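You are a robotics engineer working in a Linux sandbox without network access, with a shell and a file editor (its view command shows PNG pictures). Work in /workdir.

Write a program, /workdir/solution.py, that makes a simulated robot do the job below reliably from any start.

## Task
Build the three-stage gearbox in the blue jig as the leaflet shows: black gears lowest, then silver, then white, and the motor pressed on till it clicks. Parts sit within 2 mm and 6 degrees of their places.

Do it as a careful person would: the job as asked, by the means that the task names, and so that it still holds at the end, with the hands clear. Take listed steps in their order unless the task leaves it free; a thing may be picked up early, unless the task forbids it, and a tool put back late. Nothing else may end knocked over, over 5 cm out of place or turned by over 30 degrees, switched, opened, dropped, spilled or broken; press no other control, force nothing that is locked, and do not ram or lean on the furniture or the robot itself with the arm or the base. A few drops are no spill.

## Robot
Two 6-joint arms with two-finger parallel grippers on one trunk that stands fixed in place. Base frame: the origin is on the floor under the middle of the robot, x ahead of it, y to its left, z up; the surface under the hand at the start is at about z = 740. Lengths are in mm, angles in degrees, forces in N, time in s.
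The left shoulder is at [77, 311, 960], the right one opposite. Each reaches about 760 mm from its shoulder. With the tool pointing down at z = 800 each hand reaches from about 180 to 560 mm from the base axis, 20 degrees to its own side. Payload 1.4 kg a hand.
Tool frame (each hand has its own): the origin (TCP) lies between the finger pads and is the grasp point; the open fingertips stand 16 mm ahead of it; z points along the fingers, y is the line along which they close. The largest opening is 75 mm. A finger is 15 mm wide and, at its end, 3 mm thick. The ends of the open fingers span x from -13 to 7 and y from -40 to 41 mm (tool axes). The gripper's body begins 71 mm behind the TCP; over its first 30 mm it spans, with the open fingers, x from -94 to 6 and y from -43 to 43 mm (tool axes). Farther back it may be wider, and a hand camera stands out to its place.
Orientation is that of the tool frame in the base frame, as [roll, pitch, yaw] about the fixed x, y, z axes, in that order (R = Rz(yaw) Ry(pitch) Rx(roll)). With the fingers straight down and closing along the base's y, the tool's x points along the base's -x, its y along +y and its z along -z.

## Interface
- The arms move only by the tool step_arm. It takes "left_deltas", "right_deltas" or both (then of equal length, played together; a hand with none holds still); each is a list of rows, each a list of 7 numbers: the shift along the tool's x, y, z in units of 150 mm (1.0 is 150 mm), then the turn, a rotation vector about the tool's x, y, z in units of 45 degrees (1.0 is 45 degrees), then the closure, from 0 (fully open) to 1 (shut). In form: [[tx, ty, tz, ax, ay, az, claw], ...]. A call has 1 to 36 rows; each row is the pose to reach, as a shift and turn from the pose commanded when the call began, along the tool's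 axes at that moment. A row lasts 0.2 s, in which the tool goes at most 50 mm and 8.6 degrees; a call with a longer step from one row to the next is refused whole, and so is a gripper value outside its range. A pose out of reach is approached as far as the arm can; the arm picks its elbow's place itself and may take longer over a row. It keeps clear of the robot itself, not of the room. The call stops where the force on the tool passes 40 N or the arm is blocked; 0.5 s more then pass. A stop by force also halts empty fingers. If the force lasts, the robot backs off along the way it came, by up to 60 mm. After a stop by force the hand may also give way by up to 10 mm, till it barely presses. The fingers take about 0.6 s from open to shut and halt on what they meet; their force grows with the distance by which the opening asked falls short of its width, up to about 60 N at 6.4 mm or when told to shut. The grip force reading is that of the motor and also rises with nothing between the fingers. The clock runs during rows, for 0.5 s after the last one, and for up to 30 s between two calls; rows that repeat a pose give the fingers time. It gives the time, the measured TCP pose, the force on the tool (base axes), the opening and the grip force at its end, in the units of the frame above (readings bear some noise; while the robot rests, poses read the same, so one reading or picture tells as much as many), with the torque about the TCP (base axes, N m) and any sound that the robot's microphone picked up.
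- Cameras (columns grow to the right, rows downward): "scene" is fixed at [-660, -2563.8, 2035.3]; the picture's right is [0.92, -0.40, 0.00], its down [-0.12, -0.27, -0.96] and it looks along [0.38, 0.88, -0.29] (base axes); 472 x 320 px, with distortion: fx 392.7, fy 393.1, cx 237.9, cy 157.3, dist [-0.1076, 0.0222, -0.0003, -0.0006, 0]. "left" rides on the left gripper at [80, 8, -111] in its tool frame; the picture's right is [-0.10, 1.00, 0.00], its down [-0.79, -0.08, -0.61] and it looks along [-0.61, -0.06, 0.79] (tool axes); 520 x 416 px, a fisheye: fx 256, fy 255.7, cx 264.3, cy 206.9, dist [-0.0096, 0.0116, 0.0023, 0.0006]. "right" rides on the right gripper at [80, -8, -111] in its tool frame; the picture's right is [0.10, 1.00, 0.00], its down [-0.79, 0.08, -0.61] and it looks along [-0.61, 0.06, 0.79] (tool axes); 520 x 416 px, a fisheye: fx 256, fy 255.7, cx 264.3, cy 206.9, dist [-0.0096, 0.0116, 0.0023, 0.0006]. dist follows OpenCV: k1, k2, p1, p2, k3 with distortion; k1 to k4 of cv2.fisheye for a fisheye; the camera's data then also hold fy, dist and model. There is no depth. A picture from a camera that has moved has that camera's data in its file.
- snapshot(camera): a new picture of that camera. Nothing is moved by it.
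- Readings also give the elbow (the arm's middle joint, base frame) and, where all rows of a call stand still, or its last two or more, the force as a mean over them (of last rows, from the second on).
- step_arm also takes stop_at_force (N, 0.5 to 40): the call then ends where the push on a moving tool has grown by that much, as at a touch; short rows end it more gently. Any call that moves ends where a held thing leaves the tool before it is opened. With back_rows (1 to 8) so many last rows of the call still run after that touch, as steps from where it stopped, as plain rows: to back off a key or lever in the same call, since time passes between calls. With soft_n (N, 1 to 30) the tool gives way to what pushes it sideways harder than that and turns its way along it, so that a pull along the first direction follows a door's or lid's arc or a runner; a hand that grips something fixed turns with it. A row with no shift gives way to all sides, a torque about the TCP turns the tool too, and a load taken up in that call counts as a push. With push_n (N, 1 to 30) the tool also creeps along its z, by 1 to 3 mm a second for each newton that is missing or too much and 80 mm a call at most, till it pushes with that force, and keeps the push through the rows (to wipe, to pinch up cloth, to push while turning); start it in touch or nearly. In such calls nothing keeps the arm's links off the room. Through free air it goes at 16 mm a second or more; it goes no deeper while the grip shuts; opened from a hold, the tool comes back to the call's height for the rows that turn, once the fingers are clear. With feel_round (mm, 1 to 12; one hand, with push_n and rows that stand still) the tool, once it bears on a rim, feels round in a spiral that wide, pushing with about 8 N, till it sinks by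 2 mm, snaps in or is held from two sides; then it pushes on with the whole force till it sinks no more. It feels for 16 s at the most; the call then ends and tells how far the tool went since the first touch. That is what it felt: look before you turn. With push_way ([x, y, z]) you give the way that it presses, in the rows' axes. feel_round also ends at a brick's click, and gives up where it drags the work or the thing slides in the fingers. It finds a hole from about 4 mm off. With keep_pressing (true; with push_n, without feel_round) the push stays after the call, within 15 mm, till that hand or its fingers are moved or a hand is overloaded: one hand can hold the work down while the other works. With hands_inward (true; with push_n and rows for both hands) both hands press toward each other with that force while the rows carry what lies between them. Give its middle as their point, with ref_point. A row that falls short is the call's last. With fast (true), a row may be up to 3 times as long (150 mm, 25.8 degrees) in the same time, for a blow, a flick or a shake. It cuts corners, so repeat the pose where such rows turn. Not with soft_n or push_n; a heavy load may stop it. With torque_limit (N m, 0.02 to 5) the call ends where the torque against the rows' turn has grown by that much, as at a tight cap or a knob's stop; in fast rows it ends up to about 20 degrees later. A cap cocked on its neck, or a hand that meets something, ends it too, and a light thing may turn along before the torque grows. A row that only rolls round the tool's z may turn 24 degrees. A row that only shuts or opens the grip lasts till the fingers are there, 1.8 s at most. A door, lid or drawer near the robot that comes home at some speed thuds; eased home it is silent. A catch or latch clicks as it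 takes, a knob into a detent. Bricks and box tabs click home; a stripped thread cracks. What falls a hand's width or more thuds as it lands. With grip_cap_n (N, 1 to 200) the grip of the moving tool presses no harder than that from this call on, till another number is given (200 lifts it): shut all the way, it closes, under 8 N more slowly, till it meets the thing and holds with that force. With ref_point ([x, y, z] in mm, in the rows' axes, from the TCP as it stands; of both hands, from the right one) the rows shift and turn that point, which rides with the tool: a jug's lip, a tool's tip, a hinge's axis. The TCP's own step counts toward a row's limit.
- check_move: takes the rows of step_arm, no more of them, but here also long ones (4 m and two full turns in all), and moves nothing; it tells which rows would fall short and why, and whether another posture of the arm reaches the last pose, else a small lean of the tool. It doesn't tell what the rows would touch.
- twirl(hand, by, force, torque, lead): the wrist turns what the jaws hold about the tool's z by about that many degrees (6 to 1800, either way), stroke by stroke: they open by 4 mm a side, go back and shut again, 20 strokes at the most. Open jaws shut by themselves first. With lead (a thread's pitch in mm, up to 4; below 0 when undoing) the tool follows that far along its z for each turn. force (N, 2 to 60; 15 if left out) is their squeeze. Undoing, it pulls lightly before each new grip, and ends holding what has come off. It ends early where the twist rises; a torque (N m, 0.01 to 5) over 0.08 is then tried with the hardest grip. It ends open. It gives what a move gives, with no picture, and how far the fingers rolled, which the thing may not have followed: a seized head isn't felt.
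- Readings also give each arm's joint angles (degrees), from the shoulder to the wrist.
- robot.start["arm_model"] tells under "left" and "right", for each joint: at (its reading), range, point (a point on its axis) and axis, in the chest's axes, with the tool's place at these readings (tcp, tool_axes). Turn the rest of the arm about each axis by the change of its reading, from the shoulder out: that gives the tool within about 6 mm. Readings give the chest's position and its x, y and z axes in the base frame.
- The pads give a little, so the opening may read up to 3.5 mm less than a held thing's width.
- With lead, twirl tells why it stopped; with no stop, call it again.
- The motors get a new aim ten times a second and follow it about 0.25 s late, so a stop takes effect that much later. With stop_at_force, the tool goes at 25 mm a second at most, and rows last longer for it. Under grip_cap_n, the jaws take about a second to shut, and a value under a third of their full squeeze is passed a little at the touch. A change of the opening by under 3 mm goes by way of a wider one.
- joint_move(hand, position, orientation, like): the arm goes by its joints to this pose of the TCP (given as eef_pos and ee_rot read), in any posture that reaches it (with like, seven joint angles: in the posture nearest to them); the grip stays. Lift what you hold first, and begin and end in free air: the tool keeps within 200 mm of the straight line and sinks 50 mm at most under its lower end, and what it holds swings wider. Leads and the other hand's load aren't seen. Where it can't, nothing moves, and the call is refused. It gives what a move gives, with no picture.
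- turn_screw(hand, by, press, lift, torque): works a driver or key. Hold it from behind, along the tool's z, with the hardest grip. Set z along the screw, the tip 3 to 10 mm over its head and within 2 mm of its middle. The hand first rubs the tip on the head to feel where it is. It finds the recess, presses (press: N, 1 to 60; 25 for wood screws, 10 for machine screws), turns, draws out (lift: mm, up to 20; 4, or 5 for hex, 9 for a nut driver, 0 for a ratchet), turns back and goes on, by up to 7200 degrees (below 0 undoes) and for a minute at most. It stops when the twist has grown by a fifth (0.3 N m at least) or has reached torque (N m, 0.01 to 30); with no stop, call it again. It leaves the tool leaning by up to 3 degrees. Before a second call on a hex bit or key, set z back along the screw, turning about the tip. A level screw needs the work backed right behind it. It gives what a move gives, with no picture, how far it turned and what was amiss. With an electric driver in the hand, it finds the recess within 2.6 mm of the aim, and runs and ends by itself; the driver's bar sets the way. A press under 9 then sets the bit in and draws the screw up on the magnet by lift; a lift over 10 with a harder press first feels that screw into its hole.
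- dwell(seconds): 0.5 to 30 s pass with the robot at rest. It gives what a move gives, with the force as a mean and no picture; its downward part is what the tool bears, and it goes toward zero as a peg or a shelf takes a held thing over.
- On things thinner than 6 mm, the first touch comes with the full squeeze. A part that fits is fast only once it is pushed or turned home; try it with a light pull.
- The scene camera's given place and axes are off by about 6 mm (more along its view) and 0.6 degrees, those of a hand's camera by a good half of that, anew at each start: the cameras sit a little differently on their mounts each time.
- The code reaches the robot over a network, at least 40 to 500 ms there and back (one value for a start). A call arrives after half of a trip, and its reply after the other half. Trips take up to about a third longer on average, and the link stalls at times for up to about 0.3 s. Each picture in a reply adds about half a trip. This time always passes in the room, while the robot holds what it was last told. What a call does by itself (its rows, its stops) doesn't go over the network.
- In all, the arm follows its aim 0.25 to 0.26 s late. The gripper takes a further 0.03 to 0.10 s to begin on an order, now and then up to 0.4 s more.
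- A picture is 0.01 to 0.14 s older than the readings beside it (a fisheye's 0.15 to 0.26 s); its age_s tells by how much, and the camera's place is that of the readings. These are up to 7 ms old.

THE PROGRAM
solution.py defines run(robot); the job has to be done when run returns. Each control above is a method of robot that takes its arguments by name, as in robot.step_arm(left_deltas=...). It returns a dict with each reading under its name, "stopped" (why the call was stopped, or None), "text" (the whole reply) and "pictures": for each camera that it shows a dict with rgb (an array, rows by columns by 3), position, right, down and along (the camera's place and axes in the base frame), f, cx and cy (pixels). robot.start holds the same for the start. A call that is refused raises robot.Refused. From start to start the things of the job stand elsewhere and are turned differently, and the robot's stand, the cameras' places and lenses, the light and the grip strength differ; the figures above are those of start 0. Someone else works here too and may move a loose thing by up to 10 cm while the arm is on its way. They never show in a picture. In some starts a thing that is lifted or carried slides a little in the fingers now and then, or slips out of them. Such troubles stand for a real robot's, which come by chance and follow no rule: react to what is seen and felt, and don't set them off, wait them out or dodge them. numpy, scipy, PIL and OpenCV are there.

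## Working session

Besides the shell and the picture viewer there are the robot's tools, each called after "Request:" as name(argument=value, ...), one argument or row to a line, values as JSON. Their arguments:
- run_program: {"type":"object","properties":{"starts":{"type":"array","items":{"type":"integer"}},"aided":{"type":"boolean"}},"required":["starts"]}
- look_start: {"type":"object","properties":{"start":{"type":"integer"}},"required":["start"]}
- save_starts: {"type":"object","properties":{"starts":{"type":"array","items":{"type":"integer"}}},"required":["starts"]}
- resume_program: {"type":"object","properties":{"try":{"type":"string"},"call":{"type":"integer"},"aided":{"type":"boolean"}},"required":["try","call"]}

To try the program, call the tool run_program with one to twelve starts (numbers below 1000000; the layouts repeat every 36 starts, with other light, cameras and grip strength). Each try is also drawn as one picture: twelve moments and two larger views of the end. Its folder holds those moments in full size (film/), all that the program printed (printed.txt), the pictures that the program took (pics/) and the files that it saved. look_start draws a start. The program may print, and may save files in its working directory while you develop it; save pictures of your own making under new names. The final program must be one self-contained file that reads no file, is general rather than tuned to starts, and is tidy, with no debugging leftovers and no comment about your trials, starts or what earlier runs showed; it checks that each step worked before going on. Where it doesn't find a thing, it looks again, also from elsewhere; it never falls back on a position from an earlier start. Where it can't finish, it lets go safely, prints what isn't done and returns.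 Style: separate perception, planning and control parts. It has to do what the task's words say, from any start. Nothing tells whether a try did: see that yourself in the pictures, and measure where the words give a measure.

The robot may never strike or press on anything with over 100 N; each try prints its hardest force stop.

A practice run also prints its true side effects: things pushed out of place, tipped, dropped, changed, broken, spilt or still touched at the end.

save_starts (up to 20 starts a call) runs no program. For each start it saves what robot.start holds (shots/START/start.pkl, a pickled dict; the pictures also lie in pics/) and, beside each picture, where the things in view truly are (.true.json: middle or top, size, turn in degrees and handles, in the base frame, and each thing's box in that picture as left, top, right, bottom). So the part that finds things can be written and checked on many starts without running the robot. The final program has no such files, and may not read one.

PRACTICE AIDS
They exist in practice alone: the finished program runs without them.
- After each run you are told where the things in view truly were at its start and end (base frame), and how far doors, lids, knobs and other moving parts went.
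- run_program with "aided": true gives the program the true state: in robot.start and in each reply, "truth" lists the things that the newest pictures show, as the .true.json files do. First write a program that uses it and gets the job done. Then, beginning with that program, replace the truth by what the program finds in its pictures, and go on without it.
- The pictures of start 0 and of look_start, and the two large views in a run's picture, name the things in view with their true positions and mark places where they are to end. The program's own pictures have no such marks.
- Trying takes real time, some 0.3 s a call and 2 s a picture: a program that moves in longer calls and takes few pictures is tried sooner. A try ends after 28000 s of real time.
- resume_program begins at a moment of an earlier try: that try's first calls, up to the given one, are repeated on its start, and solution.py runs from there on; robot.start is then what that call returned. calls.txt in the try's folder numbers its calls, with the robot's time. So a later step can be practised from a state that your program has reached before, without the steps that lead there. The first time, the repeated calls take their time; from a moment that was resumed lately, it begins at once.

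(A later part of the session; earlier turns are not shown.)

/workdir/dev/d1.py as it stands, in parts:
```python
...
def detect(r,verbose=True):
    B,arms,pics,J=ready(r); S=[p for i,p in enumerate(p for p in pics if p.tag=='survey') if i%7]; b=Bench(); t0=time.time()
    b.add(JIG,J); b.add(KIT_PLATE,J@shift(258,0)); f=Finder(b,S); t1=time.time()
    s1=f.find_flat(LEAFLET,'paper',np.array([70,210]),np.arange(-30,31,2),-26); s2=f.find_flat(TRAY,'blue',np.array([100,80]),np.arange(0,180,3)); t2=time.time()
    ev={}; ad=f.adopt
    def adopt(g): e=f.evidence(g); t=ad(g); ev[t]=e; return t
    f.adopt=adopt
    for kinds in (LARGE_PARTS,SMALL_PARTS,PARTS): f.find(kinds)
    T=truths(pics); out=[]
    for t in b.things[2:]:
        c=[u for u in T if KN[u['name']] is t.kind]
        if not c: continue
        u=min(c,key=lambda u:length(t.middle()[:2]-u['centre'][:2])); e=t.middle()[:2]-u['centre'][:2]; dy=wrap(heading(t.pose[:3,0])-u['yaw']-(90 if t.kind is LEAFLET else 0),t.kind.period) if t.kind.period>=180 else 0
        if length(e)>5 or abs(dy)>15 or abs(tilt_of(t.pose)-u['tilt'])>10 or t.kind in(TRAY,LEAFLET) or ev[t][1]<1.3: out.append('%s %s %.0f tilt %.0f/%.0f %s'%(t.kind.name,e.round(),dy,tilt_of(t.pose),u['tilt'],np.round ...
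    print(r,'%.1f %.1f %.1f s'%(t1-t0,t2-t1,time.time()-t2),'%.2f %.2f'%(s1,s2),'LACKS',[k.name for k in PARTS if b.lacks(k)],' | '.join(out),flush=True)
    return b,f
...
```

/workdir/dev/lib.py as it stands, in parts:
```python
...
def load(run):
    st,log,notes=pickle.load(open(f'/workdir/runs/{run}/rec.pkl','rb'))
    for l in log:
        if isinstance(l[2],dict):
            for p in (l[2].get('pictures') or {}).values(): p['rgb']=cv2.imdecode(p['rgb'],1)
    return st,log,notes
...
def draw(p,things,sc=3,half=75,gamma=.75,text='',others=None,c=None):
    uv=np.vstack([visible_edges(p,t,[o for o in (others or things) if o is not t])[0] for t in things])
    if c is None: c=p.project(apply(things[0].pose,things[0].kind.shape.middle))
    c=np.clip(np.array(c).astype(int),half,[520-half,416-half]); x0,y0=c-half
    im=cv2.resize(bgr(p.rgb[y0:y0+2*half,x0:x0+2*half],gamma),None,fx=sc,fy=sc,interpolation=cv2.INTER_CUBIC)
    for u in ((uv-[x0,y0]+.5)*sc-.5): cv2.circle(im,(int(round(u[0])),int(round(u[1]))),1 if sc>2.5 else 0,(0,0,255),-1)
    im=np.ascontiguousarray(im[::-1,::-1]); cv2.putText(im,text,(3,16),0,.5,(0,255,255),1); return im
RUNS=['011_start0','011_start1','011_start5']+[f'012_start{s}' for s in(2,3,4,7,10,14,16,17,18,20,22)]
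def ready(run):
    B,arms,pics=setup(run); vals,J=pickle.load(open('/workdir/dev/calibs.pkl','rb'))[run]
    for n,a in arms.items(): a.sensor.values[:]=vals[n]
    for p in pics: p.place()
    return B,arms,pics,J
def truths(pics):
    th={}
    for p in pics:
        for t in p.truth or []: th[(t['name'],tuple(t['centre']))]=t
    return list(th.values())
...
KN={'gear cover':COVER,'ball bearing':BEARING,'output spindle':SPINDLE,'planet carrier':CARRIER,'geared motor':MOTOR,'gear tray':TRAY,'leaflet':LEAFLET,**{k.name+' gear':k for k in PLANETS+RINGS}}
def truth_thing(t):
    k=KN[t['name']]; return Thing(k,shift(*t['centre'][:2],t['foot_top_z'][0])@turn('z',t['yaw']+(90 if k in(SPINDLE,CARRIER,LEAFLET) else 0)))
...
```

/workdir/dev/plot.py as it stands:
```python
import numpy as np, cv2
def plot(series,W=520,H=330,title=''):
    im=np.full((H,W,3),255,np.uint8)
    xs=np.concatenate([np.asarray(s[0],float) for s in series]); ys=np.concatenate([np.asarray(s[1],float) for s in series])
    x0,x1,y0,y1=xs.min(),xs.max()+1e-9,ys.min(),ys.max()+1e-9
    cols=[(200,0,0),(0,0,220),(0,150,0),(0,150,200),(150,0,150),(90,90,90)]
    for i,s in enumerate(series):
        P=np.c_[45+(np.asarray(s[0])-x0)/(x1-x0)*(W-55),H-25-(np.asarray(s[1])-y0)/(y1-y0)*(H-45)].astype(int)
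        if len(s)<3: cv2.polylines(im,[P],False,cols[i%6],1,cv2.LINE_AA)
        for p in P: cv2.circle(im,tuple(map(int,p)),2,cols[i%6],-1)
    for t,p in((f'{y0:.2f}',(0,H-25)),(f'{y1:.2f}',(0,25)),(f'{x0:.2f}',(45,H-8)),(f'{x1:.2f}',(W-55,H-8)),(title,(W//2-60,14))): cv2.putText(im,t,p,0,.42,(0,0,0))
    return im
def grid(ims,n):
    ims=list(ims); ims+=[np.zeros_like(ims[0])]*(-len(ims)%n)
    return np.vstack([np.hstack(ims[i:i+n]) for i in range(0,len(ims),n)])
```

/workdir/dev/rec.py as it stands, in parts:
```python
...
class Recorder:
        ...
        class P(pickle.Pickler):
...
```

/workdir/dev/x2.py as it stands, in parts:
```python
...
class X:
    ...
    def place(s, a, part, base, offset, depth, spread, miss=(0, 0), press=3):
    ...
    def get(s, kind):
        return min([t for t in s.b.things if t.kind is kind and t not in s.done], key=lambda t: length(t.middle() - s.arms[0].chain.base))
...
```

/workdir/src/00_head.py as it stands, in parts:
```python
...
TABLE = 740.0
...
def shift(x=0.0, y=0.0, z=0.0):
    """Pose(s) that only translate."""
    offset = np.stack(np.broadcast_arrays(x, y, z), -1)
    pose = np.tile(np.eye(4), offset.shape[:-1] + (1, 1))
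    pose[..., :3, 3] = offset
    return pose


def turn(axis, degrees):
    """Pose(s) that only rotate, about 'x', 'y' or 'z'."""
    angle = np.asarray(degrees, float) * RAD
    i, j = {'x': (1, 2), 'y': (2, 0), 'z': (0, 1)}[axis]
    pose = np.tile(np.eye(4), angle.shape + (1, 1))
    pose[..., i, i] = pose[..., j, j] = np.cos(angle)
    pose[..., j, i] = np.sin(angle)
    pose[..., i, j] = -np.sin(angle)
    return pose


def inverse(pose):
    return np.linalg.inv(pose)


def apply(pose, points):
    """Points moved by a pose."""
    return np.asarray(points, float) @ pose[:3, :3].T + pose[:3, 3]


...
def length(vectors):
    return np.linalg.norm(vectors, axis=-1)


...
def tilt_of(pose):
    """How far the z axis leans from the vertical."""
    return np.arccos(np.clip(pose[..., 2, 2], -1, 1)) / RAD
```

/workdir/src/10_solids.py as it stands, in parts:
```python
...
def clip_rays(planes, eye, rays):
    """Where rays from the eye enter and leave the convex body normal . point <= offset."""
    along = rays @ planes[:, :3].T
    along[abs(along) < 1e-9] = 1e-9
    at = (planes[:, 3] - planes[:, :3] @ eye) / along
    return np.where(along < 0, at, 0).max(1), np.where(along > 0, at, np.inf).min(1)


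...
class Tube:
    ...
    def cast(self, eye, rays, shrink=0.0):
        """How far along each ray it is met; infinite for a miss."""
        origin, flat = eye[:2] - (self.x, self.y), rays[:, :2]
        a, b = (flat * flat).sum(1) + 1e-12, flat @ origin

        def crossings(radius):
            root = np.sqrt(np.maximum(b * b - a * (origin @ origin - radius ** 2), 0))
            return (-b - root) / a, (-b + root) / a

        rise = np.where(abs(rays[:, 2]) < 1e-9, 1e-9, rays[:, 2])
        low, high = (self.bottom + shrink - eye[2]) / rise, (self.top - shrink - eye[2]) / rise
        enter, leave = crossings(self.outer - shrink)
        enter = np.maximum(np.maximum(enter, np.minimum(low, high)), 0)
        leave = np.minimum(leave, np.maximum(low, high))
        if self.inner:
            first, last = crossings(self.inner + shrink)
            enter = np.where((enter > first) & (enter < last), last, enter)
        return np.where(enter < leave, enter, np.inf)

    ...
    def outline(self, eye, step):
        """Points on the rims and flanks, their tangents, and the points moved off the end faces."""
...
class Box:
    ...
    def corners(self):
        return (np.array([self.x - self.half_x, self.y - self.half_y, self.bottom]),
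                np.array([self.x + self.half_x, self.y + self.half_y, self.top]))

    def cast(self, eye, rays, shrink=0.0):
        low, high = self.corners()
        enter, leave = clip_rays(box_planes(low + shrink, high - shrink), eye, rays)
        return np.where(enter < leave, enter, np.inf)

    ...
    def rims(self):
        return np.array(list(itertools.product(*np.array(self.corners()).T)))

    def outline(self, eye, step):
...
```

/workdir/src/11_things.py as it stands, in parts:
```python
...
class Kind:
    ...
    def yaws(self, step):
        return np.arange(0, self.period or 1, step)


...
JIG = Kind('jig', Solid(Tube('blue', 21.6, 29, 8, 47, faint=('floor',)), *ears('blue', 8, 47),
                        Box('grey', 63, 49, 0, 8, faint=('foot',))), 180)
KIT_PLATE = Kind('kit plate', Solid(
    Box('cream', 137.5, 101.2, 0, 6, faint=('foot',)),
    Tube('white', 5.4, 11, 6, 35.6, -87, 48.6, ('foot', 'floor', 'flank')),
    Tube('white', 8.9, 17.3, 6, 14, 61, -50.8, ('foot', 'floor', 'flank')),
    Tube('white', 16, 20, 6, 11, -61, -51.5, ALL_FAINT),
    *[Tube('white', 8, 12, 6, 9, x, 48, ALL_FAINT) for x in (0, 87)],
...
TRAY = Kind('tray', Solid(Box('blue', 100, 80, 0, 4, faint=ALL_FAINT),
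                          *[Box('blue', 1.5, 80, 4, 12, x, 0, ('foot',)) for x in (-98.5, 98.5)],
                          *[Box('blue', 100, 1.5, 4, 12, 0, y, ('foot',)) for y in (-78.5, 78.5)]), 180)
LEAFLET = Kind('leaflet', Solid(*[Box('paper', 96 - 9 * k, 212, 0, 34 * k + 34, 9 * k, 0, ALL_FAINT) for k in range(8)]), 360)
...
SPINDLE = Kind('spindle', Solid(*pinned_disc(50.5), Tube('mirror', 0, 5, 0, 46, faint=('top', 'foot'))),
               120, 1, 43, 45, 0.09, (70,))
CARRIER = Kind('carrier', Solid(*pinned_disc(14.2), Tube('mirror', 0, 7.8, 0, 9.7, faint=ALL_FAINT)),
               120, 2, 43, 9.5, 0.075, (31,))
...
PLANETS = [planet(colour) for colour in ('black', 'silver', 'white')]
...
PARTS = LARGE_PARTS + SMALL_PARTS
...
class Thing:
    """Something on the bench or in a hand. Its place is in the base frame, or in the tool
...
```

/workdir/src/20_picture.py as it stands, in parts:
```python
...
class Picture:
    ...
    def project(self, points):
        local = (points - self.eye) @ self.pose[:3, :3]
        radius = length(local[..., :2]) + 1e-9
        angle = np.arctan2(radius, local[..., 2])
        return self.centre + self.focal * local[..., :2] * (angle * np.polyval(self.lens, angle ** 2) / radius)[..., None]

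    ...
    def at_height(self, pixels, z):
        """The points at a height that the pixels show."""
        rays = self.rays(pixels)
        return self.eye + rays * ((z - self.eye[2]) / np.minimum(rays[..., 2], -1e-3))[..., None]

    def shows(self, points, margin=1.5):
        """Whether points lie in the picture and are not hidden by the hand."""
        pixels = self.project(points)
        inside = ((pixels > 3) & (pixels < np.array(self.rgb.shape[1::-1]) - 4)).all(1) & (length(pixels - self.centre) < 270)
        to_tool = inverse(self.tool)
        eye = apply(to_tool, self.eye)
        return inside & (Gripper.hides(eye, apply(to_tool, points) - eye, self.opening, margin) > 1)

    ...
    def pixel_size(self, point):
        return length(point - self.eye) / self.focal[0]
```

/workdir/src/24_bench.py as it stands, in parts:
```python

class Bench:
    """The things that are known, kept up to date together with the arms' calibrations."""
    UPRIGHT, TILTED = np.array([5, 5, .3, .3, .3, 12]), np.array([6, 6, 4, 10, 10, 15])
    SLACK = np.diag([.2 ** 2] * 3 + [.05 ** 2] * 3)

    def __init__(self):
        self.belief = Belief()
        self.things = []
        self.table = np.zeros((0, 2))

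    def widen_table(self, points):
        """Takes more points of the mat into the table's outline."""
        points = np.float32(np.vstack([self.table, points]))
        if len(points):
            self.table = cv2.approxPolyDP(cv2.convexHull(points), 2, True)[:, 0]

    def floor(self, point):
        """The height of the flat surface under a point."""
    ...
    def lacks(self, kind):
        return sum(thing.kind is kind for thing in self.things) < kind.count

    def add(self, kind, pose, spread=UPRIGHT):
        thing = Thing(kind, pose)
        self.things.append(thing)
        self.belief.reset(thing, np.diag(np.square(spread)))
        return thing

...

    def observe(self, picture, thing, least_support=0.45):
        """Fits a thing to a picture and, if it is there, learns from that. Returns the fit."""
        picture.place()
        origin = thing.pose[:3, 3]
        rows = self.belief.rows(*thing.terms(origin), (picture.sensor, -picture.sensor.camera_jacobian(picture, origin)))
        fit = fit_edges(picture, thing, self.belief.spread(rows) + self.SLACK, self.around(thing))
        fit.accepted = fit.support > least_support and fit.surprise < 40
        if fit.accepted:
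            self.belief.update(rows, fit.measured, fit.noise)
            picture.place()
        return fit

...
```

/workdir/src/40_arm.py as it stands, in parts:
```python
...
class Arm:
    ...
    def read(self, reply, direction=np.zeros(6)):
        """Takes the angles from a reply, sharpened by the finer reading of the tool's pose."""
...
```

```bash
cd /workdir; python3 - <<'EOF'
import re
def sub(f,a,b):
    s=open(f).read(); assert s.count(a)==1,(f,a,s.count(a)); open(f,'w').write(s.replace(a,b))
sub('src/10_solids.py','''    along = rays @ planes[:, :3].T
    along[abs(along) < 1e-9] = 1e-9
    at = (planes[:, 3] - planes[:, :3] @ eye) / along
    return np.where(along < 0, at, 0).max(1), np.where(along > 0, at, np.inf).min(1)''','''    along = planes[:, :3] @ rays.T
    along[abs(along) < 1e-9] = 1e-9
    at = (planes[:, 3] - planes[:, :3] @ eye)[:, None] / along
    return np.where(along < 0, at, 0).max(0), np.where(along > 0, at, np.inf).min(0)''')
sub('src/10_solids.py','''        origin, flat = eye[:2] - (self.x, self.y), rays[:, :2]
        a, b = (flat * flat).sum(1) + 1e-12, flat @ origin
''','''        origin = eye[:2] - (self.x, self.y)
        a, b = rays[:, 0] ** 2 + rays[:, 1] ** 2 + 1e-12, rays[:, :2] @ origin
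''')
sub('src/00_head.py','''    return np.linalg.norm(vectors, axis=-1)''','''    return np.sqrt(np.einsum('...i,...i', vectors, vectors))''')
sub('src/00_head.py','''    pose = np.tile(np.eye(4), offset.shape[:-1] + (1, 1))
''','''    pose = np.zeros(offset.shape[:-1] + (4, 4)) + np.eye(4)
''')
sub('src/00_head.py','''    pose = np.tile(np.eye(4), angle.shape + (1, 1))
''','''    pose = np.zeros(angle.shape + (4, 4)) + np.eye(4)
''')
EOF
cat > src/23_colours.py <<'EOF'


# Each material's log brightness, greenness and blueness, and their spreads, balanced on the mat.
COLOURS = {
    'mat': ((-.25, .58, -.23), (.3, .1, .05)),
    'blue': ((.15, .36, .57), (.4, .07, .1)),
    'grey': ((.3, .04, .07), (.25, .06, .05)),
    'cream': ((.87, -.03, -.08), (.13, .04, .03)),
    'paper': ((.75, 0, -.04), (.3, .05, .04)),
    'white': ((.72, 0, -.06), (.3, .06, .04)),
    'silver': ((.22, .04, .01), (.3, .07, .04)),
    'steel': ((-.03, .03, .01), (.36, .07, .04)),
    'mirror': ((-.3, .25, -.1), (.5, .22, .1)),
    'dark': ((-.7, .04, .01), (.3, .07, .05)),
    'black': ((-1.25, .13, .01), (.4, .13, .08)),
    'olive': ((-.52, .06, -.1), (.38, .08, .08)),
    'red': ((-.1, -.45, -.02), (.3, .3, .05)),
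}
MAT_COLOUR = (.47, 1, .79)


class Sight:
    """A picture as colours: how well each material fits each pixel, and how well the things
    that are already known explain it."""
    FARTHEST, MOST_GAIN = 520, 3.0

    def __init__(self, picture):
        picture.place()
        self.picture, self.size = picture, picture.rgb.shape[:2]
        pixels = np.mgrid[:self.size[1], :self.size[0]].T.astype(np.float32)
        self.rays = picture.rays(pixels).astype(np.float32)
        self.ground = picture.at_height(pixels[1::3, 1::3], TABLE)
        away = length(self.ground - picture.eye)
        seen = picture.shows(self.ground.reshape(-1, 3), 3).reshape(away.shape)
        red, green, blue = cv2.split(picture.rgb[1::3, 1::3])
        self.mat = seen & (away < 1000) & (green > 1.4 * red) & (green > 1.1 * blue)
        if self.mat.sum() > 300:
            picture.sensor.mat_colour = np.median(picture.rgb[1::3, 1::3][self.mat], 0)
        red, green, blue = cv2.split(picture.rgb * np.float32(MAT_COLOUR / picture.sensor.mat_colour))
        level = (red + green + blue) / 3
        self.colours = np.log(level + .08), (green - red) / (level + .12), (blue - green) / (level + .12)
        self.fits = {material: self.fit(material) for material in COLOURS}
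        self.explained = np.maximum(self.fits['mat'], np.max(list(self.fits.values()), 0) - self.MOST_GAIN)
        self.open = self.enlarged(seen & (away < self.FARTHEST), self.size)

    @staticmethod
    def enlarged(mask, size):
        return cv2.resize(np.uint8(mask), size[::-1], interpolation=cv2.INTER_NEAREST) > 0

    def fit(self, material):
        """The log likelihood of each pixel's colour, with heavy tails."""
        usual, spread = np.float32(COLOURS[material])
        distance = sum(((colour - mean) / sigma) ** 2 for colour, mean, sigma in zip(self.colours, usual, spread))
        return -3.5 * np.log1p(distance / 4) - np.log(spread).sum()

    def mat_points(self):
        """Points on the table where large stretches of mat are seen."""
        solid = cv2.erode(np.uint8(self.mat), np.ones((2, 2)))
        _, labels, stats, _ = cv2.connectedComponentsWithStats(solid)
        return self.ground[self.mat & (solid > 0) & (stats[labels, cv2.CC_STAT_AREA] > 300)][:, :2]

    def keep_within(self, table):
        """Leaves out what lies beyond the table."""
        self.open &= self.enlarged(table.margin(self.ground) > 3, self.size)

    def render(self, thing, margin=0):
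        """The window of the picture round a thing, and a mask in it for each of its materials."""
        shape = thing.kind.shape
        pixels = self.picture.project(apply(thing.pose, shape.rims))
        low, high = (np.clip(end, 0, self.size[::-1]).astype(int) for end in (pixels.min(0) - margin, pixels.max(0) + margin + 2))
        window = slice(low[1], high[1]), slice(low[0], high[0])
        step = int(np.sqrt(np.prod(high - low) / 6000)) + 1
        rays = self.rays[window][step // 2::step, step // 2::step]
        if not rays.size:
            return window, {}
        distance, piece = self.picture.cast(thing, rays.reshape(-1, 3))
        materials = np.array([p.material for p in shape.pieces])
        masks = {m: (np.isfinite(distance) & (materials == m)[piece]).reshape(rays.shape[:2]) for m in set(materials)}
        return window, {m: np.float32(self.enlarged(mask, (high - low)[::-1])) for m, mask in masks.items()}

    def explain(self, thing):
        """Takes a thing as known."""
        window, masks = self.render(thing, 4)
        for material, mask in masks.items():
            near = cv2.dilate(mask, np.ones((7, 7))) > 0
            if thing.kind in PARTS or thing.kind is LEAFLET:
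                self.open[window] &= ~near
            self.explained[window][near] = np.maximum(self.explained[window], self.fits[material][window])[near]

    def gain(self, material, window=np.s_[:, :]):
        """How much better a material fits each pixel than what is known."""
        return np.maximum(self.fits[material][window] - self.explained[window], -self.MOST_GAIN) * self.open[window]

    def match(self, thing, slack):
        """The best gain of a thing's shape within slack pixels of where it is, the number of
        pixels that it covers, and the pixel of its middle there."""
        middle = self.picture.project(thing.middle())
        if length(thing.middle() - self.picture.eye) > self.FARTHEST + 50:
            return 0.0, 0.0, middle
        window, masks = self.render(thing)
        if not masks or not self.open[window].any():
            return 0.0, 0.0, middle
        wider = tuple(slice(max(w.start - slack, 0), min(w.stop + slack, n)) for w, n in zip(window, self.size))
        scores = sum(cv2.matchTemplate(self.gain(m, wider), mask, cv2.TM_CCORR) for m, mask in masks.items())
        row, column = np.unravel_index(scores.argmax(), scores.shape)
        moved = (wider[1].start + column - window[1].start, wider[0].start + row - window[0].start)
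        return scores.max(), (sum(masks.values()) * self.open[window]).sum(), middle + moved

    def blobs(self, materials):
        """The unexplained patches of some materials: their middles, areas and spans, in pixels."""
        better = np.max([self.gain(material) for material in materials], 0) > 1
        solid = cv2.morphologyEx(np.uint8(better), cv2.MORPH_OPEN, np.ones((3, 3)))
        _, _, stats, middles = cv2.connectedComponentsWithStats(cv2.dilate(solid, np.ones((3, 3))))
        return zip(middles[1:], stats[1:, cv2.CC_STAT_AREA], stats[1:, 2:4].max(1))
EOF
cat > src/25_search.py <<'EOF'


def resting_attitudes(kind):
    """The ways in which a kind of thing can rest, as rotations."""
    upright = [turn('z', yaw) for yaw in kind.yaws(20 if kind.period == 180 else 360)]
    return upright + [turn('z', way) @ turn('y', tilt) @ turn('z', yaw) for tilt in kind.tilts
                      for way in range(0, 180 if tilt == 90 else 360, 30) for yaw in kind.yaws(45 if kind.period == 180 else 360)]


@dataclass(eq=False)
class Guess:
    """A thing that may lie in a picture, its gain in all pictures, and its gain for each pixel."""
    thing: Thing
    sight: Sight
    gain: float = 0.0
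    density: float = 0.0
    turned: bool = False


class Finder:
    """Finds things in pictures by trying their shapes on the colours that nothing else explains."""
    LEAST_DENSITY, TILT_DOUBT = 0.7, 0.9

    def __init__(self, bench, pictures):
        self.bench, self.sights = bench, [Sight(picture) for picture in pictures]
        bench.table.widen(np.vstack([sight.mat_points() for sight in self.sights]))
        for sight in self.sights:
            sight.keep_within(bench.table)
        for thing in bench.things:
            self.explain(thing)

    def explain(self, thing):
        for sight in self.sights:
            sight.explain(thing)

    def rested(self, kind, attitude, picture, pixel):
        """A thing that rests in an attitude with its middle at a pixel."""
        middle = apply(attitude, kind.shape.middle)
        above = middle[2] - apply(attitude, kind.shape.rims)[:, 2].min()
        point = picture.at_height(pixel, TABLE + 3 + above)
        point = picture.at_height(pixel, self.bench.floor(point) + above)
        return Thing(kind, shift(*(point - middle)) @ attitude)

    def guesses(self, kinds):
        """Lays each kind upright on each patch, and keeps one guess of a kind for each place."""
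        materials = {piece.material for kind in kinds for piece in kind.shape.pieces} - {'mirror'}
        options = []
        for sight in self.sights:
            for pixel, area, span in sight.blobs(materials):
                scale = sight.picture.pixel_size(sight.picture.at_height(pixel, TABLE + 15))
                for kind in kinds:
                    if area * scale ** 2 > 0.7 * kind.shape.radius ** 2:
                        gain, covered, middle = sight.match(self.rested(kind, np.eye(4), sight.picture, pixel), span // 2 + 2)
                        if gain > 0.1 * covered > 0:
                            options.append(Guess(self.rested(kind, np.eye(4), sight.picture, middle), sight, gain))
        kept = []
        for guess in sorted(options, key=lambda option: -option.gain):
            thing = guess.thing
            if not any(other.thing.kind is thing.kind and length(other.thing.middle() - thing.middle()) < 10 for other in kept):
                kept.append(guess)
        return kept

    def weigh(self, guess):
        gain, covered = np.sum([sight.match(guess.thing, 2)[:2] for sight in self.sights], 0)
        guess.gain, guess.density = gain, gain / (covered + 10)

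    def try_attitudes(self, guess):
        """Gives a guess the attitude that fits best."""
        kind, picture = guess.thing.kind, guess.sight.picture
        pixel = picture.project(guess.thing.middle())
        slack = int(0.3 * kind.shape.radius / picture.pixel_size(guess.thing.middle())) + 1
        options = []
        for attitude in resting_attitudes(kind):
            gain, _, middle = guess.sight.match(self.rested(kind, attitude, picture, pixel), slack)
            options.append(Guess(self.rested(kind, attitude, picture, middle), guess.sight, gain, turned=True))
        options.sort(key=lambda option: -option.gain)
        upright = [option for option in options if tilt_of(option.thing.pose) < 5]
        options = upright[:2] + [option for option in options if option not in upright][:4]
        for option in options:
            self.weigh(option)
        return max(options, key=lambda option: option.gain * (1 if option in upright else self.TILT_DOUBT))

    def find(self, kinds):
        """Adds the things of those kinds that are seen and not yet known, the surest first."""
        kinds = [kind for kind in kinds if self.bench.lacks(kind)]
        guesses, found = self.guesses(kinds) if kinds else [], []
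        for guess in guesses:
            self.weigh(guess)
        while guesses:
            guess = max(guesses, key=lambda option: option.gain)
            guesses.remove(guess)
            if not self.bench.lacks(guess.thing.kind) or self.bench.overlaps(guess.thing):
                continue
            if not guess.turned:
                guesses.append(self.try_attitudes(guess))
            elif guess.density > self.LEAST_DENSITY:
                found.append(self.adopt(guess))
                for other in guesses:
                    if length(other.thing.middle() - guess.thing.middle()) < 100:
                        self.weigh(other)
        return found

    def adopt(self, guess):
        pose = guess.thing.pose
        thing = self.bench.add(guess.thing.kind, pose, Bench.UPRIGHT if tilt_of(pose) < 5 else Bench.TILTED)
        self.explain(thing)
        return thing

    def find_flat(self, kind, material, half_sizes, yaws, offset=0.0):
        """Finds a large thing by the rectangle of its colour on the table, offset along its x."""
        cell, low = 5, np.array([100, -900])
        grid = np.dstack([*np.mgrid[low[0]:1100:cell, low[1]:900:cell], np.full((1000 // cell, 1800 // cell), TABLE + 3)])
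        total, weight = np.zeros(grid.shape[:2]), np.full(grid.shape[:2], 0.3)
        for sight in self.sights:
            pixels = np.float32(sight.picture.project(grid))
            total += cv2.remap(sight.gain(material) / Sight.MOST_GAIN, pixels, None, cv2.INTER_NEAREST)
            weight += cv2.remap(np.float32(sight.open), pixels, None, cv2.INTER_NEAREST)
        reach = int(length(half_sizes) / cell) + 8
        around = np.dstack(np.mgrid[-reach:reach + 1, -reach:reach + 1]) * cell
        options = []
        for yaw in yaws:
            beyond = (abs(around @ turn('z', yaw)[:2, :2]) - half_sizes).max(2)
            pattern = np.float32(np.where(beyond < 0, 1, -1) * (abs(beyond) < 24))
            scores = cv2.filter2D(np.float32(total / weight), -1, pattern, borderType=cv2.BORDER_CONSTANT) / abs(pattern).sum()
            options.append((scores.max(), yaw, low + cell * np.array(np.unravel_index(scores.argmax(), scores.shape))))
        score, yaw, point = max(options, key=lambda option: option[0])
        if score > 0.2:
            self.explain(self.bench.add(kind, shift(*point, TABLE) @ turn('z', yaw) @ shift(-offset)))
        return score
EOF
python3 - <<'EOF'
def sub(f,a,b):
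    s=open(f).read(); assert s.count(a)==1,(f,a,s.count(a)); open(f,'w').write(s.replace(a,b))
sub('/workdir/src/24_bench.py','''class Bench:
''','''class Table:
    """The outline of the mat, as far as it has been seen."""

    def __init__(self):
        self.corners = np.zeros((0, 2))

    def widen(self, points):
        points = np.float32(np.vstack([self.corners, points]))
        if len(points):
            self.corners = cv2.approxPolyDP(cv2.convexHull(points), 2, True)[:, 0]

    def margin(self, points):
        """How far points lie within the outline."""
        sides = np.roll(self.corners, -1, 0) - self.corners
        margins = [(points[..., :2] - corner) @ (side[::-1] * (-1, 1) / length(side)) for corner, side in zip(self.corners, sides)]
        return np.min(margins + [np.full(points.shape[:-1], np.inf)], 0)


class Bench:
''')
sub('/workdir/src/24_bench.py','''        self.table = np.zeros((0, 2))

    def widen_table(self, points):
        """Takes more points of the mat into the table's outline."""
        points = np.float32(np.vstack([self.table, points]))
        if len(points):
            self.table = cv2.approxPolyDP(cv2.convexHull(points), 2, True)[:, 0]
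''','''        self.table = Table()
''')
sub('/workdir/src/24_bench.py','''    def observe(''','''    def overlaps(self, thing):
        points = apply(thing.pose, np.vstack([thing.kind.shape.rims, thing.kind.shape.middle]))
        return any(other.kind in PARTS + [JIG] and other.kind.shape.distance(apply(inverse(other.pose), points)).min() < -4
                   for other in self.around(thing, 0))

    def observe(''')
sub('/workdir/src/10_solids.py','''        return np.array(list(itertools.product(*np.array(self.corners()).T)))''','''        low, high = self.corners()
        return np.array(list(itertools.product(*np.linspace(low[:2], high[:2], 5).T, (self.bottom, self.top))))''')
sub('/workdir/dev/d1.py','e=f.evidence(g); t=ad(g); ev[t]=e','t=ad(g); ev[t]=(g.gain,g.density)')
sub('/workdir/dev/d1.py',"or t.kind in(TRAY,LEAFLET) or ev[t][1]<1.3","or (t in ev and ev[t][1]<1.0)")
EOF
cd dev; python3 d1.py
```

```text
011_start0 1.0 1.1 4.4 s 0.44 0.74 LACKS ['black planet'] black planet [-2. -1.] 0 tilt 90/0 [411.7   0.9]
011_start1 1.1 1.0 6.4 s 0.41 0.71 LACKS [] cover [4. 5.] -2 tilt 0/0 [11112.9     2.4] | black planet [1. 3.] 0 tilt 90/0 [982.5   1.9] | black planet [ 2. -0.] 0 tilt 90/0 [271.7   1.3]
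011_start5 2.0 1.4 5.8 s 0.44 0.68 LACKS [] motor [6. 2.] -7 tilt 0/0 [14287.5     2.5] | carrier [3. 5.] 0 tilt 0/0 [6876.9    2.6] | black planet [-1. -1.] 0 tilt 90/0 [884.1   1.6] | white planet [122.  52.] 0 tilt 0/0 [301.1   0.8]
012_start2 2.1 1.1 7.9 s 0.44 0.70 LACKS [] motor [3. 4.] -6 tilt 25/22 [21087.4     2. ] | silver planet [ 1. -6.] 0 tilt 0/0 [946.9   2.4] | silver planet [ 1. -6.] 0 tilt 0/0 [917.5   2.5] | silver planet [ 3. -5.] 0 tilt 0/0 [651.2   2.5] | black planet [ 2. -5.] 0 tilt 0/0 [262.5   1.1]
012_start3 1.2 1.3 4.7 s 0.43 0.70 LACKS [] tray [6. 2.] 0 tilt 0/0 0 | carrier [-0.  6.] 0 tilt 0/0 [8183.7    2.4] | white planet [157. 426.] 0 tilt 0/0 [1164.6    2.1] | white planet [ 97. 372.] 0 tilt 0/0 [999.9   1.7] | black planet [-2. -1.] 0 tilt 90/0 [963.    1.2] | black planet [-88.  99.] 0 tilt 0/0 [489.6   1.4] | black planet [-2. -0.] 0 tilt 0/0 [471.9   0.8]
012_start4 1.2 1.2 6.4 s 0.38 0.74 LACKS [] bearing [ 2. -4.] 0 tilt 0/0 [681.4   1. ] | silver planet [ 0. -1.] 0 tilt 90/0 [669.8   1.2] | black planet [-242. -103.] 0 tilt 0/0 [418.    1.5]
012_start7 1.7 1.7 4.9 s 0.42 0.73 LACKS ['black planet'] tray [6. 0.] 0 tilt 0/0 0 | carrier [2. 7.] 0 tilt 0/0 [3393.8    2.3] | spindle [7. 6.] 0 tilt 0/0 [2674.6    2. ]
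012_start10 0.9 1.0 3.9 s 0.44 0.73 LACKS [] tray [ 5. -2.] 1 tilt 0/0 0 | cover [-1.  5.] -1 tilt 0/0 [14315.6     2.8] | carrier [1. 4.] 0 tilt 0/31 [5130.1    1.5] | black planet [-0.  1.] 0 tilt 90/0 [837.9   1.9] | black planet [-0. -1.] 0 tilt 90/0 [781.   1.] | silver planet [-0. -3.] 0 tilt 90/0 [512.   1.]
012_start14 1.4 0.9 7.1 s 0.43 0.71 LACKS [] bearing [ 2. -2.] 0 tilt 0/0 [816.1   0.9] | white planet [-0. -1.] 0 tilt 90/0 [798.7   1.6] | black planet [3. 1.] 0 tilt 0/0 [613.1   1. ] | black planet [ 1. -2.] 0 tilt 90/0 [410.8   1.6] | silver planet [ 5. -3.] 0 tilt 0/0 [329.5   2.4] | black planet [ 2. -1.] 0 tilt 90/0 [362.    1.4]
012_start16 2.1 1.3 5.3 s 0.42 0.73 LACKS [] carrier [1. 6.] 0 tilt 0/0 [7449.1    2.4] | cover [3. 7.] 6 tilt 0/15 [8947.2    2.2] | black planet [1. 1.] 0 tilt 90/0 [1326.6    1.6] | black planet [-0. -1.] 0 tilt 90/0 [820.7   1.7]
012_start17 1.4 0.9 4.6 s 0.45 0.72 LACKS [] cover [-0.  3.] -18 tilt 62/62 [9627.8    2.2] | silver planet [1. 1.] 0 tilt 90/0 [1094.4    1.3]
012_start18 1.9 1.0 5.7 s 0.39 0.70 LACKS [] motor [7. 2.] 8 tilt 0/0 [15624.3     2.2] | black planet [ 41. 162.] 0 tilt 90/0 [172.    0.8]
012_start20 2.3 1.0 5.8 s 0.41 0.75 LACKS [] silver ring [2. 1.] 7 tilt 0/0 [3596.5    0.9] | black planet [-129.  179.] 0 tilt 0/0 [1234.7    2.7] | black planet [-146.  177.] 0 tilt 0/0 [795.4   2.2]
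012_start22 1.2 1.1 5.0 s 0.41 0.72 LACKS [] carrier [-0.  5.] 0 tilt 0/31 [2461.7    0.8] | white planet [ 6. -2.] 0 tilt 0/0 [1258.     2.2] | black planet [-0.  0.] 0 tilt 90/0 [1479.8    1.5] | black planet [ 4. -1.] 0 tilt 90/0 [1111.6    1.6]
```

```bash
cd /workdir/dev; cat > d4.py <<'EOF'
from lib import *
def go(r):
    B,arms,pics,J=ready(r); S=[Sight(p) for i,p in enumerate(p for p in pics if p.tag=='survey') if i%7]; b=Bench(); b.add(KIT_PLATE,J@shift(258,0))
    out={}
    for u in truths(pics):
        k=KN[u['name']]
        if k not in PLANETS: continue
        t=truth_thing(u); v=[];w=[]
        for s in S:
            p=s.picture
            if length(t.middle()-p.eye)>480 or not p.shows(t.middle()[None],6)[0]: continue
            win,_=s.render(t,5); nm=(s.fits['mat']<s.explained-.1)
            best=max(((s.match(Thing(kk,t.place),4),kk) for kk in PLANETS),key=lambda x:x[0][0])[0]
            t2=Thing(k,t.place@shift(*(p.at_height(best[2],t.middle()[2])-t.middle())@t.place[:3,:3]))
            win,m=s.render(t2)
            if not m: continue
            m=list(m.values())[0]>0; v.append(np.percentile(s.colours[0][win][m],60)); w.append(m.sum())
        if v: out.setdefault(k.name[:3],[]).append('%.2f(%.2f)%s'%(np.average(v,weights=w),np.std(v),{740:'',744:'t',746:'p'}.get(round(u['foot_top_z'][0]),'?')))
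    return r,{k:' '.join(v) for k,v in sorted(out.items())}
from multiprocessing import Pool
with Pool(2) as P:
    for r,o in P.map(go,RUNS,1): print(r[4:],' | '.join(o.values()))
EOF
python3 d4.py
```

```text
start0 0.65(0.12)p -0.90(0.04) -0.83(0.10)t | 0.33(0.04) 0.35(0.10) 0.38(0.15) | 0.77(0.08) 0.80(0.04) 0.77(0.07)
start1 -1.02(0.00) -1.09(0.07) -0.96(0.05) | 0.43(0.05) 0.26(0.00) 0.19(0.00) | 0.61(0.14) 0.56(0.15) 0.91(0.01)
start5 -0.96(0.08) -0.96(0.18) -1.01(0.07) | 0.41(0.07) 0.37(0.00) 0.40(0.07) | 0.70(0.00) 0.77(0.07) 0.81(0.05)t
start2 -0.98(0.21) -0.98(0.04) -0.93(0.13) | 0.32(0.05) 0.32(0.05) 0.36(0.10) | 0.89(0.06) 0.90(0.09) 0.89(0.09)
start3 -1.10(0.14) -0.90(0.20)t -0.99(0.17) | 0.43(0.10) 0.35(0.10) 0.43(0.12) | 0.88(0.03) 0.81(0.00) 0.85(0.04)
start4 -0.93(0.23) -1.08(0.10) -1.00(0.08)t | 0.33(0.12) 0.15(0.05) 0.38(0.04)t | 0.83(0.07) 0.92(0.10) 0.98(0.06)
start7 -0.95(0.06) -0.91(0.04) -0.90(0.05)t | 0.35(0.05) 0.32(0.01) 0.35(0.05) | 0.68(0.03) 0.80(0.10) 0.75(0.03)
start10 -1.07(0.12) -0.84(0.13) -0.92(0.13) | 0.45(0.03)t 0.43(0.08) 0.60(0.19)p | 0.84(0.09) 0.75(0.06) 0.85(0.06)
start14 -0.95(0.10) -1.04(0.06) -1.08(0.28) | 0.39(0.04) 0.34(0.12) | 0.87(0.10) 0.86(0.04) 0.90(0.12)t
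start16 -1.14(0.08) -1.02(0.18) -1.08(0.05) | 0.36(0.09) 0.40(0.03) 0.37(0.11) | 0.88(0.08) 0.86(0.12) 0.72(0.10)
start17 -0.98(0.20) -1.20(0.09) -0.85(0.12) | 0.35(0.15) 0.32(0.10)t 0.39(0.02) | 0.89(0.07) 0.90(0.10) 0.91(0.05)t
start18 -0.89(0.00) -1.07(0.14) -1.00(0.00) | 0.34(0.07) 0.42(0.00) 0.35(0.07) | 0.86(0.05) 0.85(0.07) 0.84(0.06)
start20 -1.27(0.16) -0.78(0.15) -0.84(0.19) | 0.37(0.24) 0.50(0.07) 0.44(0.21) | 0.15(0.05) 0.87(0.20) 1.06(0.10)
start22 -1.00(0.28) -1.08(0.07) -1.10(0.18) | 0.23(0.17) 0.29(0.10) 0.16(0.18) | 0.95(0.10) 0.87(0.08) 0.89(0.14)
```

```bash
cd /workdir/dev; ls ../runs | tr '\n' ' '; cat > d5.py <<'EOF'
from lib import *
ims=[]
for r in RUNS[:12]:
    B,arms,pics,J=ready(r); S=[p for p in pics if p.tag=='survey']
    for u in truths(pics):
        k=KN[u['name']]
        if k not in (SPINDLE,CARRIER): continue
        t=truth_thing(u); c=[p for p in S if p.shows(t.middle()[None],20)[0]]
        if not c: continue
        p=min(c,key=lambda p:length(p.eye-t.middle()))
        ims.append(draw(p,[Thing(PLANETS[0],shift(z=-1000))],3,36,.6,'%s %d'%(r[9:],length(p.eye-t.middle())),c=p.project(t.middle())))
cv2.imwrite('/workdir/view/a.png',grid(ims,7))
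EOF
python3 d5.py
```

```text
002_start1 004_start0 005_start0 006_start0 006_start1 006_start2 007_start0 007_start1 008_start1 009_start0 009_start1 009_start20 009_start9 010_start0 010_start1 010_start36 010_start37 011_start0 011_start1 011_start5 012_start10 012_start14 012_start16 012_start17 012_start18 012_start2 012_start20 012_start22 012_start3 012_start4 012_start7 012_start8 013_start14 014_start14 015_start14 016_start14 017_start14 018_start14 019_start14 020_start0 020_start1 020_start2 020_start3 021_start3 022_start0 022_start3 022_start4 023_start3 
```

View /workdir/view/a.png

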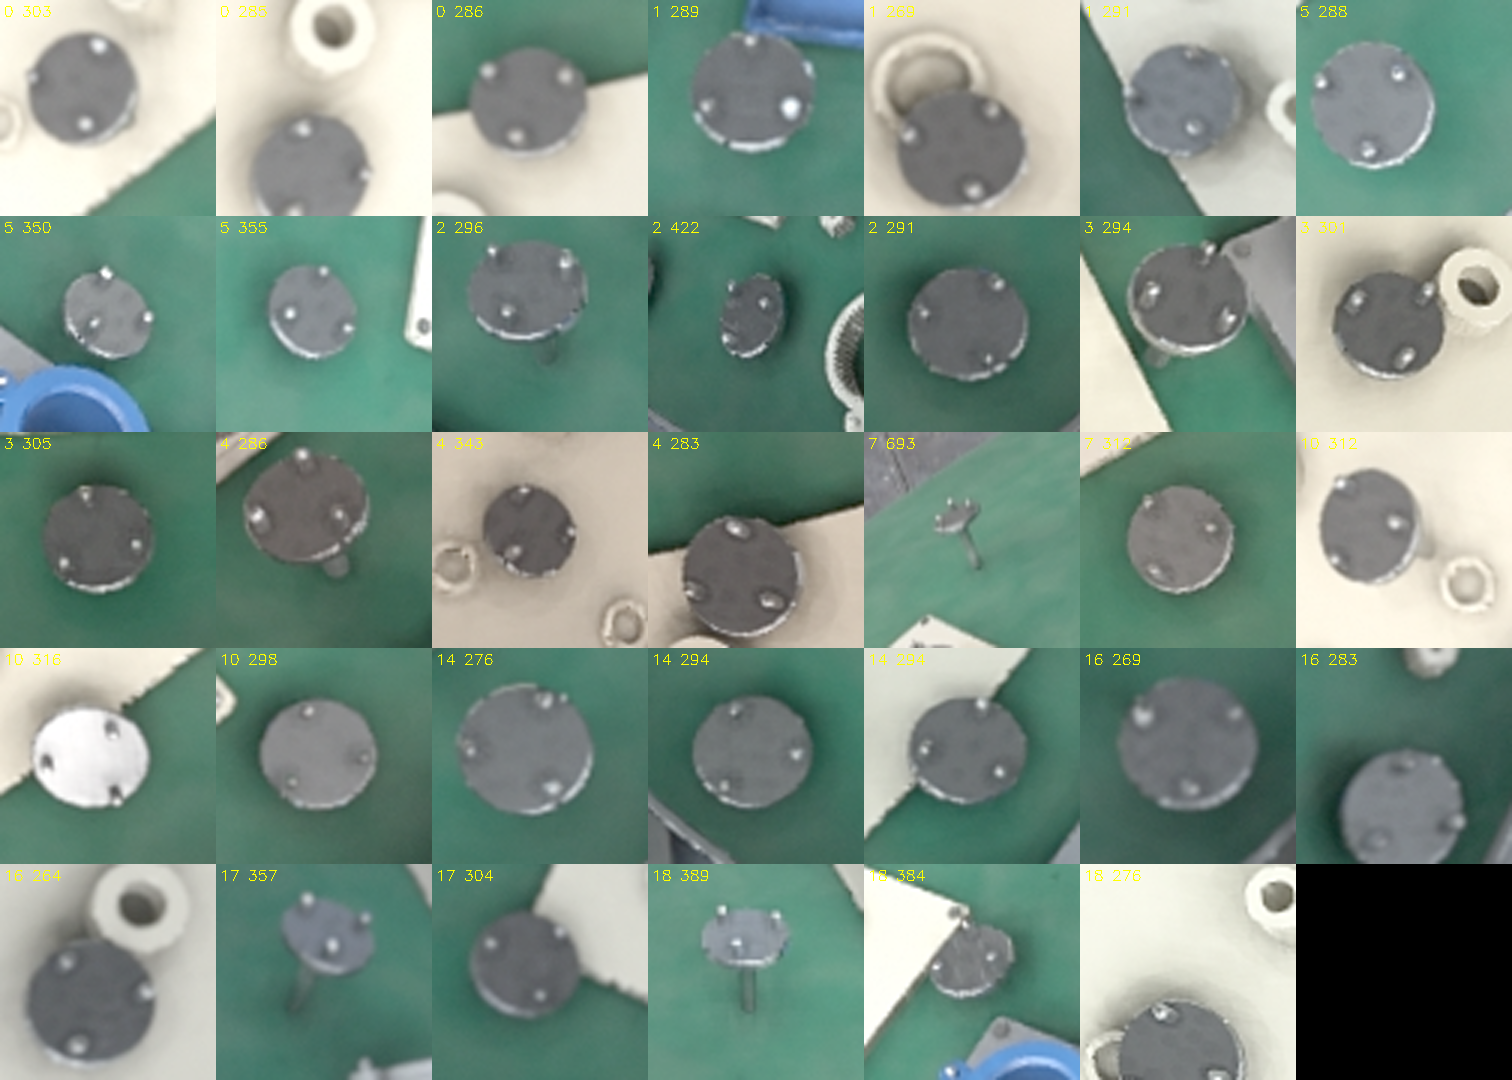

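```bash
cd /workdir; cat runs/023_start3/printed.txt | cut -c1-200; echo; grep -E "^(black planet|silver planet|white planet|carrier|spindle|bearing)|dip|down|settle" runs/016_start14/printed.txt | cut -c1-170 | head -60
```

```text
----
cover left cost 3.4 60 20 180
   above cover 0.72/11
   at grasp [ 0.92 -0.08  2.61  0.32 -0.43 -0.32]
   at cover 0.82/11
   grip 57.0 50.9 [ 0.53 -1.07  2.83  0.33 -0.53 -0.42]
   held cover 0.76/6
    truth [509.0, 217.0, 797.0] [777.0, 817.0] -72.0 1 est [510.21 219.02 778.57] -71.4 1.0
   in hand [-0.04  0.04 -0.32 -0.09  0.84 -0.23] 57.0
   over jig 0.87/20 cover 0.77/4
   settle 1.32 in 7 [ -3.25   1.22 -10.     1.83  -2.22  -0.09] 0.08011554337549459
   hover jig 0.92/5 cover 0.69/12
   settle 2.12 in 7 [-3.55  0.68 -9.03  1.99 -4.25  0.2 ] 0.09192326392691083
   dip [ -3.82   0.6  -14.1    1.81  -4.66   0.14] [ 0.04  3.38 -6.79  3.84  0.04 -0.02]
   down [ -2.02   0.12 -11.95   0.67   0.14  -0.16] [ 3.5 -2.6  3.2] [-0.27  0.35  1.72 -2.36 -0.48  0.06]
   down 
    truth [529.0, -1.0, 793.0] [771.0, 815.0] -91.0 3 est [529.08   0.3  773.94] -89.6 0.7
   left jig 0.89/5 cover 0.78/2
    truth [525.0, 0.0, 781.0] [762.0, 801.0] -90.0 0 est [526.84   0.74 762.04] -90.0 0.2
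  CHECK 1 67
----
black ring right cost 4.9 150 27 180
   above black ring 0.70/13
   at grasp [-0.03  0.05  1.04  0.62 -0.01  0.24]
   at black ring 0.78/33
   grip 57.1 49.9 [-1.7   2.38  0.62  0.59 -0.13  0.46]
   held black ring 0.76/1
    truth [402.0, 17.0, 786.0] [775.0, 798.0] -135.0 0 est [402.71  16.61 774.58] -135.0 1.1
   in hand [-0.59  0.01  0.34 -0.32 -0.74 -0.17] 57.1
   over jig 0.91/10 cover 0.67/4 black ring 0.59/0
   settle 0.53 in 7 [-0.69 -0.94 -3.72  0.24 -0.1   0.64] 0.14129220542049833
   hover jig 0.89/9 cover 0.81/3 black ring 0.58/2
   settle 0.32 in 2 [-1.03 -0.58 -3.22  0.08 -0.16  0.35] 0.14129220542049833
   dip [ 0.14 -0.75 -5.89  0.2  -0.46  0.27] [ 0.06  0.3   0.01  0.   -0.06  0.  ]
   down [-0.11 -0.6  -0.52  0.06  0.19 -0.11] [ 1.4  0.5 -1.9] [-0.08 -0.46 -0.24 -0.64 -0.2   0.05]
   down 
    truth [526.0, 1.0, 808.0] [796.0, 820.0] -90.0 1 est [526.42   1.73 796.52] -89.6 0.2
   left jig 0.91/2 cover 0.56/11 black ring 0.53/5
    truth [526.0, 0.0, 808.0] [796.0, 819.0] -90.0 0 est [526.71   0.92 795.8 ] -89.8 0.4
  CHECK 2 100
----
silver ring right cost 5.0 120 27 180
   above silver ring 0.17/2
   MOVED
silver ring right cost 5.5 120 27 180
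   above silver ring 0.79/3
   at grasp [ 0.04 -0.06 -2.08  0.31  0.41 -0.88]
   at silver ring 0.79/1
   grip 56.8 50.3 [ 0.01 -0.32 -2.26  0.24  0.46 -0.88]
   held silver ring 0.78/1
    truth [405.0, -529.0, 782.0] [771.0, 792.0] -106.0 0 est [ 406.45 -530.65  772.23] -106.0 0.1
   in hand [ 0.05  0.08 -0.1  -0.34  0.01  0.21] 56.8
   over jig 0.89/17 cover 0.71/3 black ring 0.54/1 silver ring 0.65/25
   settle 0.82 in 7 [-0.31  0.4  -1.65 -0.63 -0.9  -0.17] 0.12798310184592415
   hover jig 0.91/1 cover 0.92/2 black ring 0.62/7 silver ring 0.67/13
   settle 0.59 in 0 [-0.19  0.13 -1.39 -0.69 -0.9   0.14] 0.12798310184592415
   dip [ 0.25  0.41 -4.92 -0.62 -1.11  0.13] [-0.02  0.2   0.03 -0.02 -0.07 -0.  ]
   down [ 0.52  0.07 -4.42 -0.69 -0.34 -0.27] [-4.5 -2.1 -0.5] [ 0.29  0.03 -0.11 -1.18  0.99  0.14]
   down 
    truth [527.0, 1.0, 828.0] [817.0, 838.0] -92.0 1 est [525.57   1.04 818.43] -89.7 0.8
   left jig 0.83/1 cover 0.83/2 black ring 0.73/28 silver ring 0.70/9
    truth [525.0, 0.0, 824.0] [814.0, 834.0] -90.0 0 est [525.94   0.75 814.23] -89.9 0.2
  CHECK 3 127
----
white ring right cost 4.0 120 27 180
   above white ring 0.90/2
 ~~~~^^^
  File "solution.py", line 1118, in run
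    for k, z in zip(RINGS, (56, 74, 89)): r = s.step(k, s.jig, shift(z=z), 5.5, spread=(.3, .3, .5, .3, .3, .5), press=1)
                                              ~~~~~~^^^^^^^^^^^^^^^^^^^^^^^^^^^^^^^^^^^^^^^^^^^^^^^^^^^^^^^^^^^^^^^^^^^^^
  File "solution.py", line 1112, in step
    print('----'); part = s.get(kind); a, k = s.pick(part, base.pose @ offset, want=want); s.place(a, part, base, offset @ turn('z', k), depth, spread, **kw); s.robot.checkpoint(len(s.done), s); print
                                              ~~~~~~^^^^^^^^^^^^^^^^^^^^^^^^^^^^^^^^^^^^^
  File "solution.py", line 1083, in pick
    u = min([u for u in rep['truth'] if KN[u['name']] is part.kind], key=lambda u: length(part.middle() - u['centre']))
ValueError: min() iterable argument is empty

calls 129 pics 33 real 368 cpu 7

   down [ 0.91  0.45 -0.98  0.2  -0.04 -0.14] [ 0.7 -0.1  2.7] [ 0.18  1.09  0.29 -0.52  0.28 -0.41] None None
   down [ 0.79  0.44 -0.7   0.15 -0.01 -0.17] [3.2 0.8 6. ] [ 0.14  1.57  0.78 -1.45 -0.56  0.66] None None
   down 
carrier right cost 41.0 130 20 240
   down [-0.16  0.06 -9.96 -0.03  0.21 -0.19] [-0.5  0.5  5.3] [-0.08  1.61  0.96 -1.58  0.7  -0.31] None None
   down [-2.04 -1.22 -9.1  -0.16  0.73  0.02] [-0.4 -0.8  9. ] [-0.18  2.24  1.52 -2.27  0.45  0.52] None None
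   down 
silver planet right cost 21.5 0 20 140
   down [ -1.13  -0.37 -11.11   0.13   0.39  -0.21] [0.1 0.  6.9] [-0.17  1.82  1.07 -1.64 -0.85 -0.5 ] None None
   down [ -1.96  -0.83 -10.55  -0.18   0.61   0.11] [ 2.9  0.9 11.8] [-0.19  2.55  1.64 -2.63 -0.73  0.62] None None
   down 
silver planet right cost 23.8 110 27 260
   down [ 1.01  0.35 -3.45  0.01 -0.49 -0.09] [ 0.2 -1.   2.4] [ 0.37  1.04  0.95 -1.39  0.85  0.8 ] None None
   down [-0.63 -0.31 -1.46 -0.19  0.18  0.13] [ 1.4 -0.9  5.9] [ 0.4   1.77  1.02 -1.62  0.68  0.66] None None
   down 
silver planet right cost 51.9 220 48 0
   down [ 0.39  0.57 -2.26  0.35 -0.43 -0.09] [-0.4  0.1  3.6] [ 0.22  0.94  0.89 -1.2  -0.43 -0.48] None None
   down [-0.42 -1.71 -1.14  0.1   0.33 -0.16] [-1.4  0.1  7.3] [ 0.05  1.84  0.94 -1.49 -0.71  0.97] None None
   down 
   down [ 0.22 -0.88 -1.79 -0.19 -0.15 -0.35] [-11.5  -3.1  -0.8] [-0.12  0.89 -1.31 -0.77 -0.33 -0.31] None None
   down [ 0.51 -0.81 -1.16 -0.18 -0.2  -0.12] [4.  2.9 6.7] [-0.14  1.27  1.38 -1.8   0.92  0.86] None None
   down 
```

```bash
cd /workdir/dev; python3 - <<'EOF'
from lib import *
L=pickle.load(open('layouts.pkl','rb')); print(type(L), list(L)[:3] if isinstance(L,dict) else L[0])
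for s in sorted(L):
    T=L[s]; T=T if isinstance(T,list) else list(T.values())
    print(s,[(t['name'][:7],round(t['foot_top_z'][0])) for t in T if 'planet gear' in t['name'] and t['foot_top_z'][0]>741])
st,log,notes=load('023_start3'); 
print([l for l in log if l[0]=='step_arm'][20][2]['text']); print([k for k in log[20][2]])
EOF
```

```text
<class 'dict'> ['011_start0', '011_start1', '011_start5']Traceback (most recent call last):
  File "<stdin>", line 4, in <module>
AttributeError: 'tuple' object has no attribute 'values'
```

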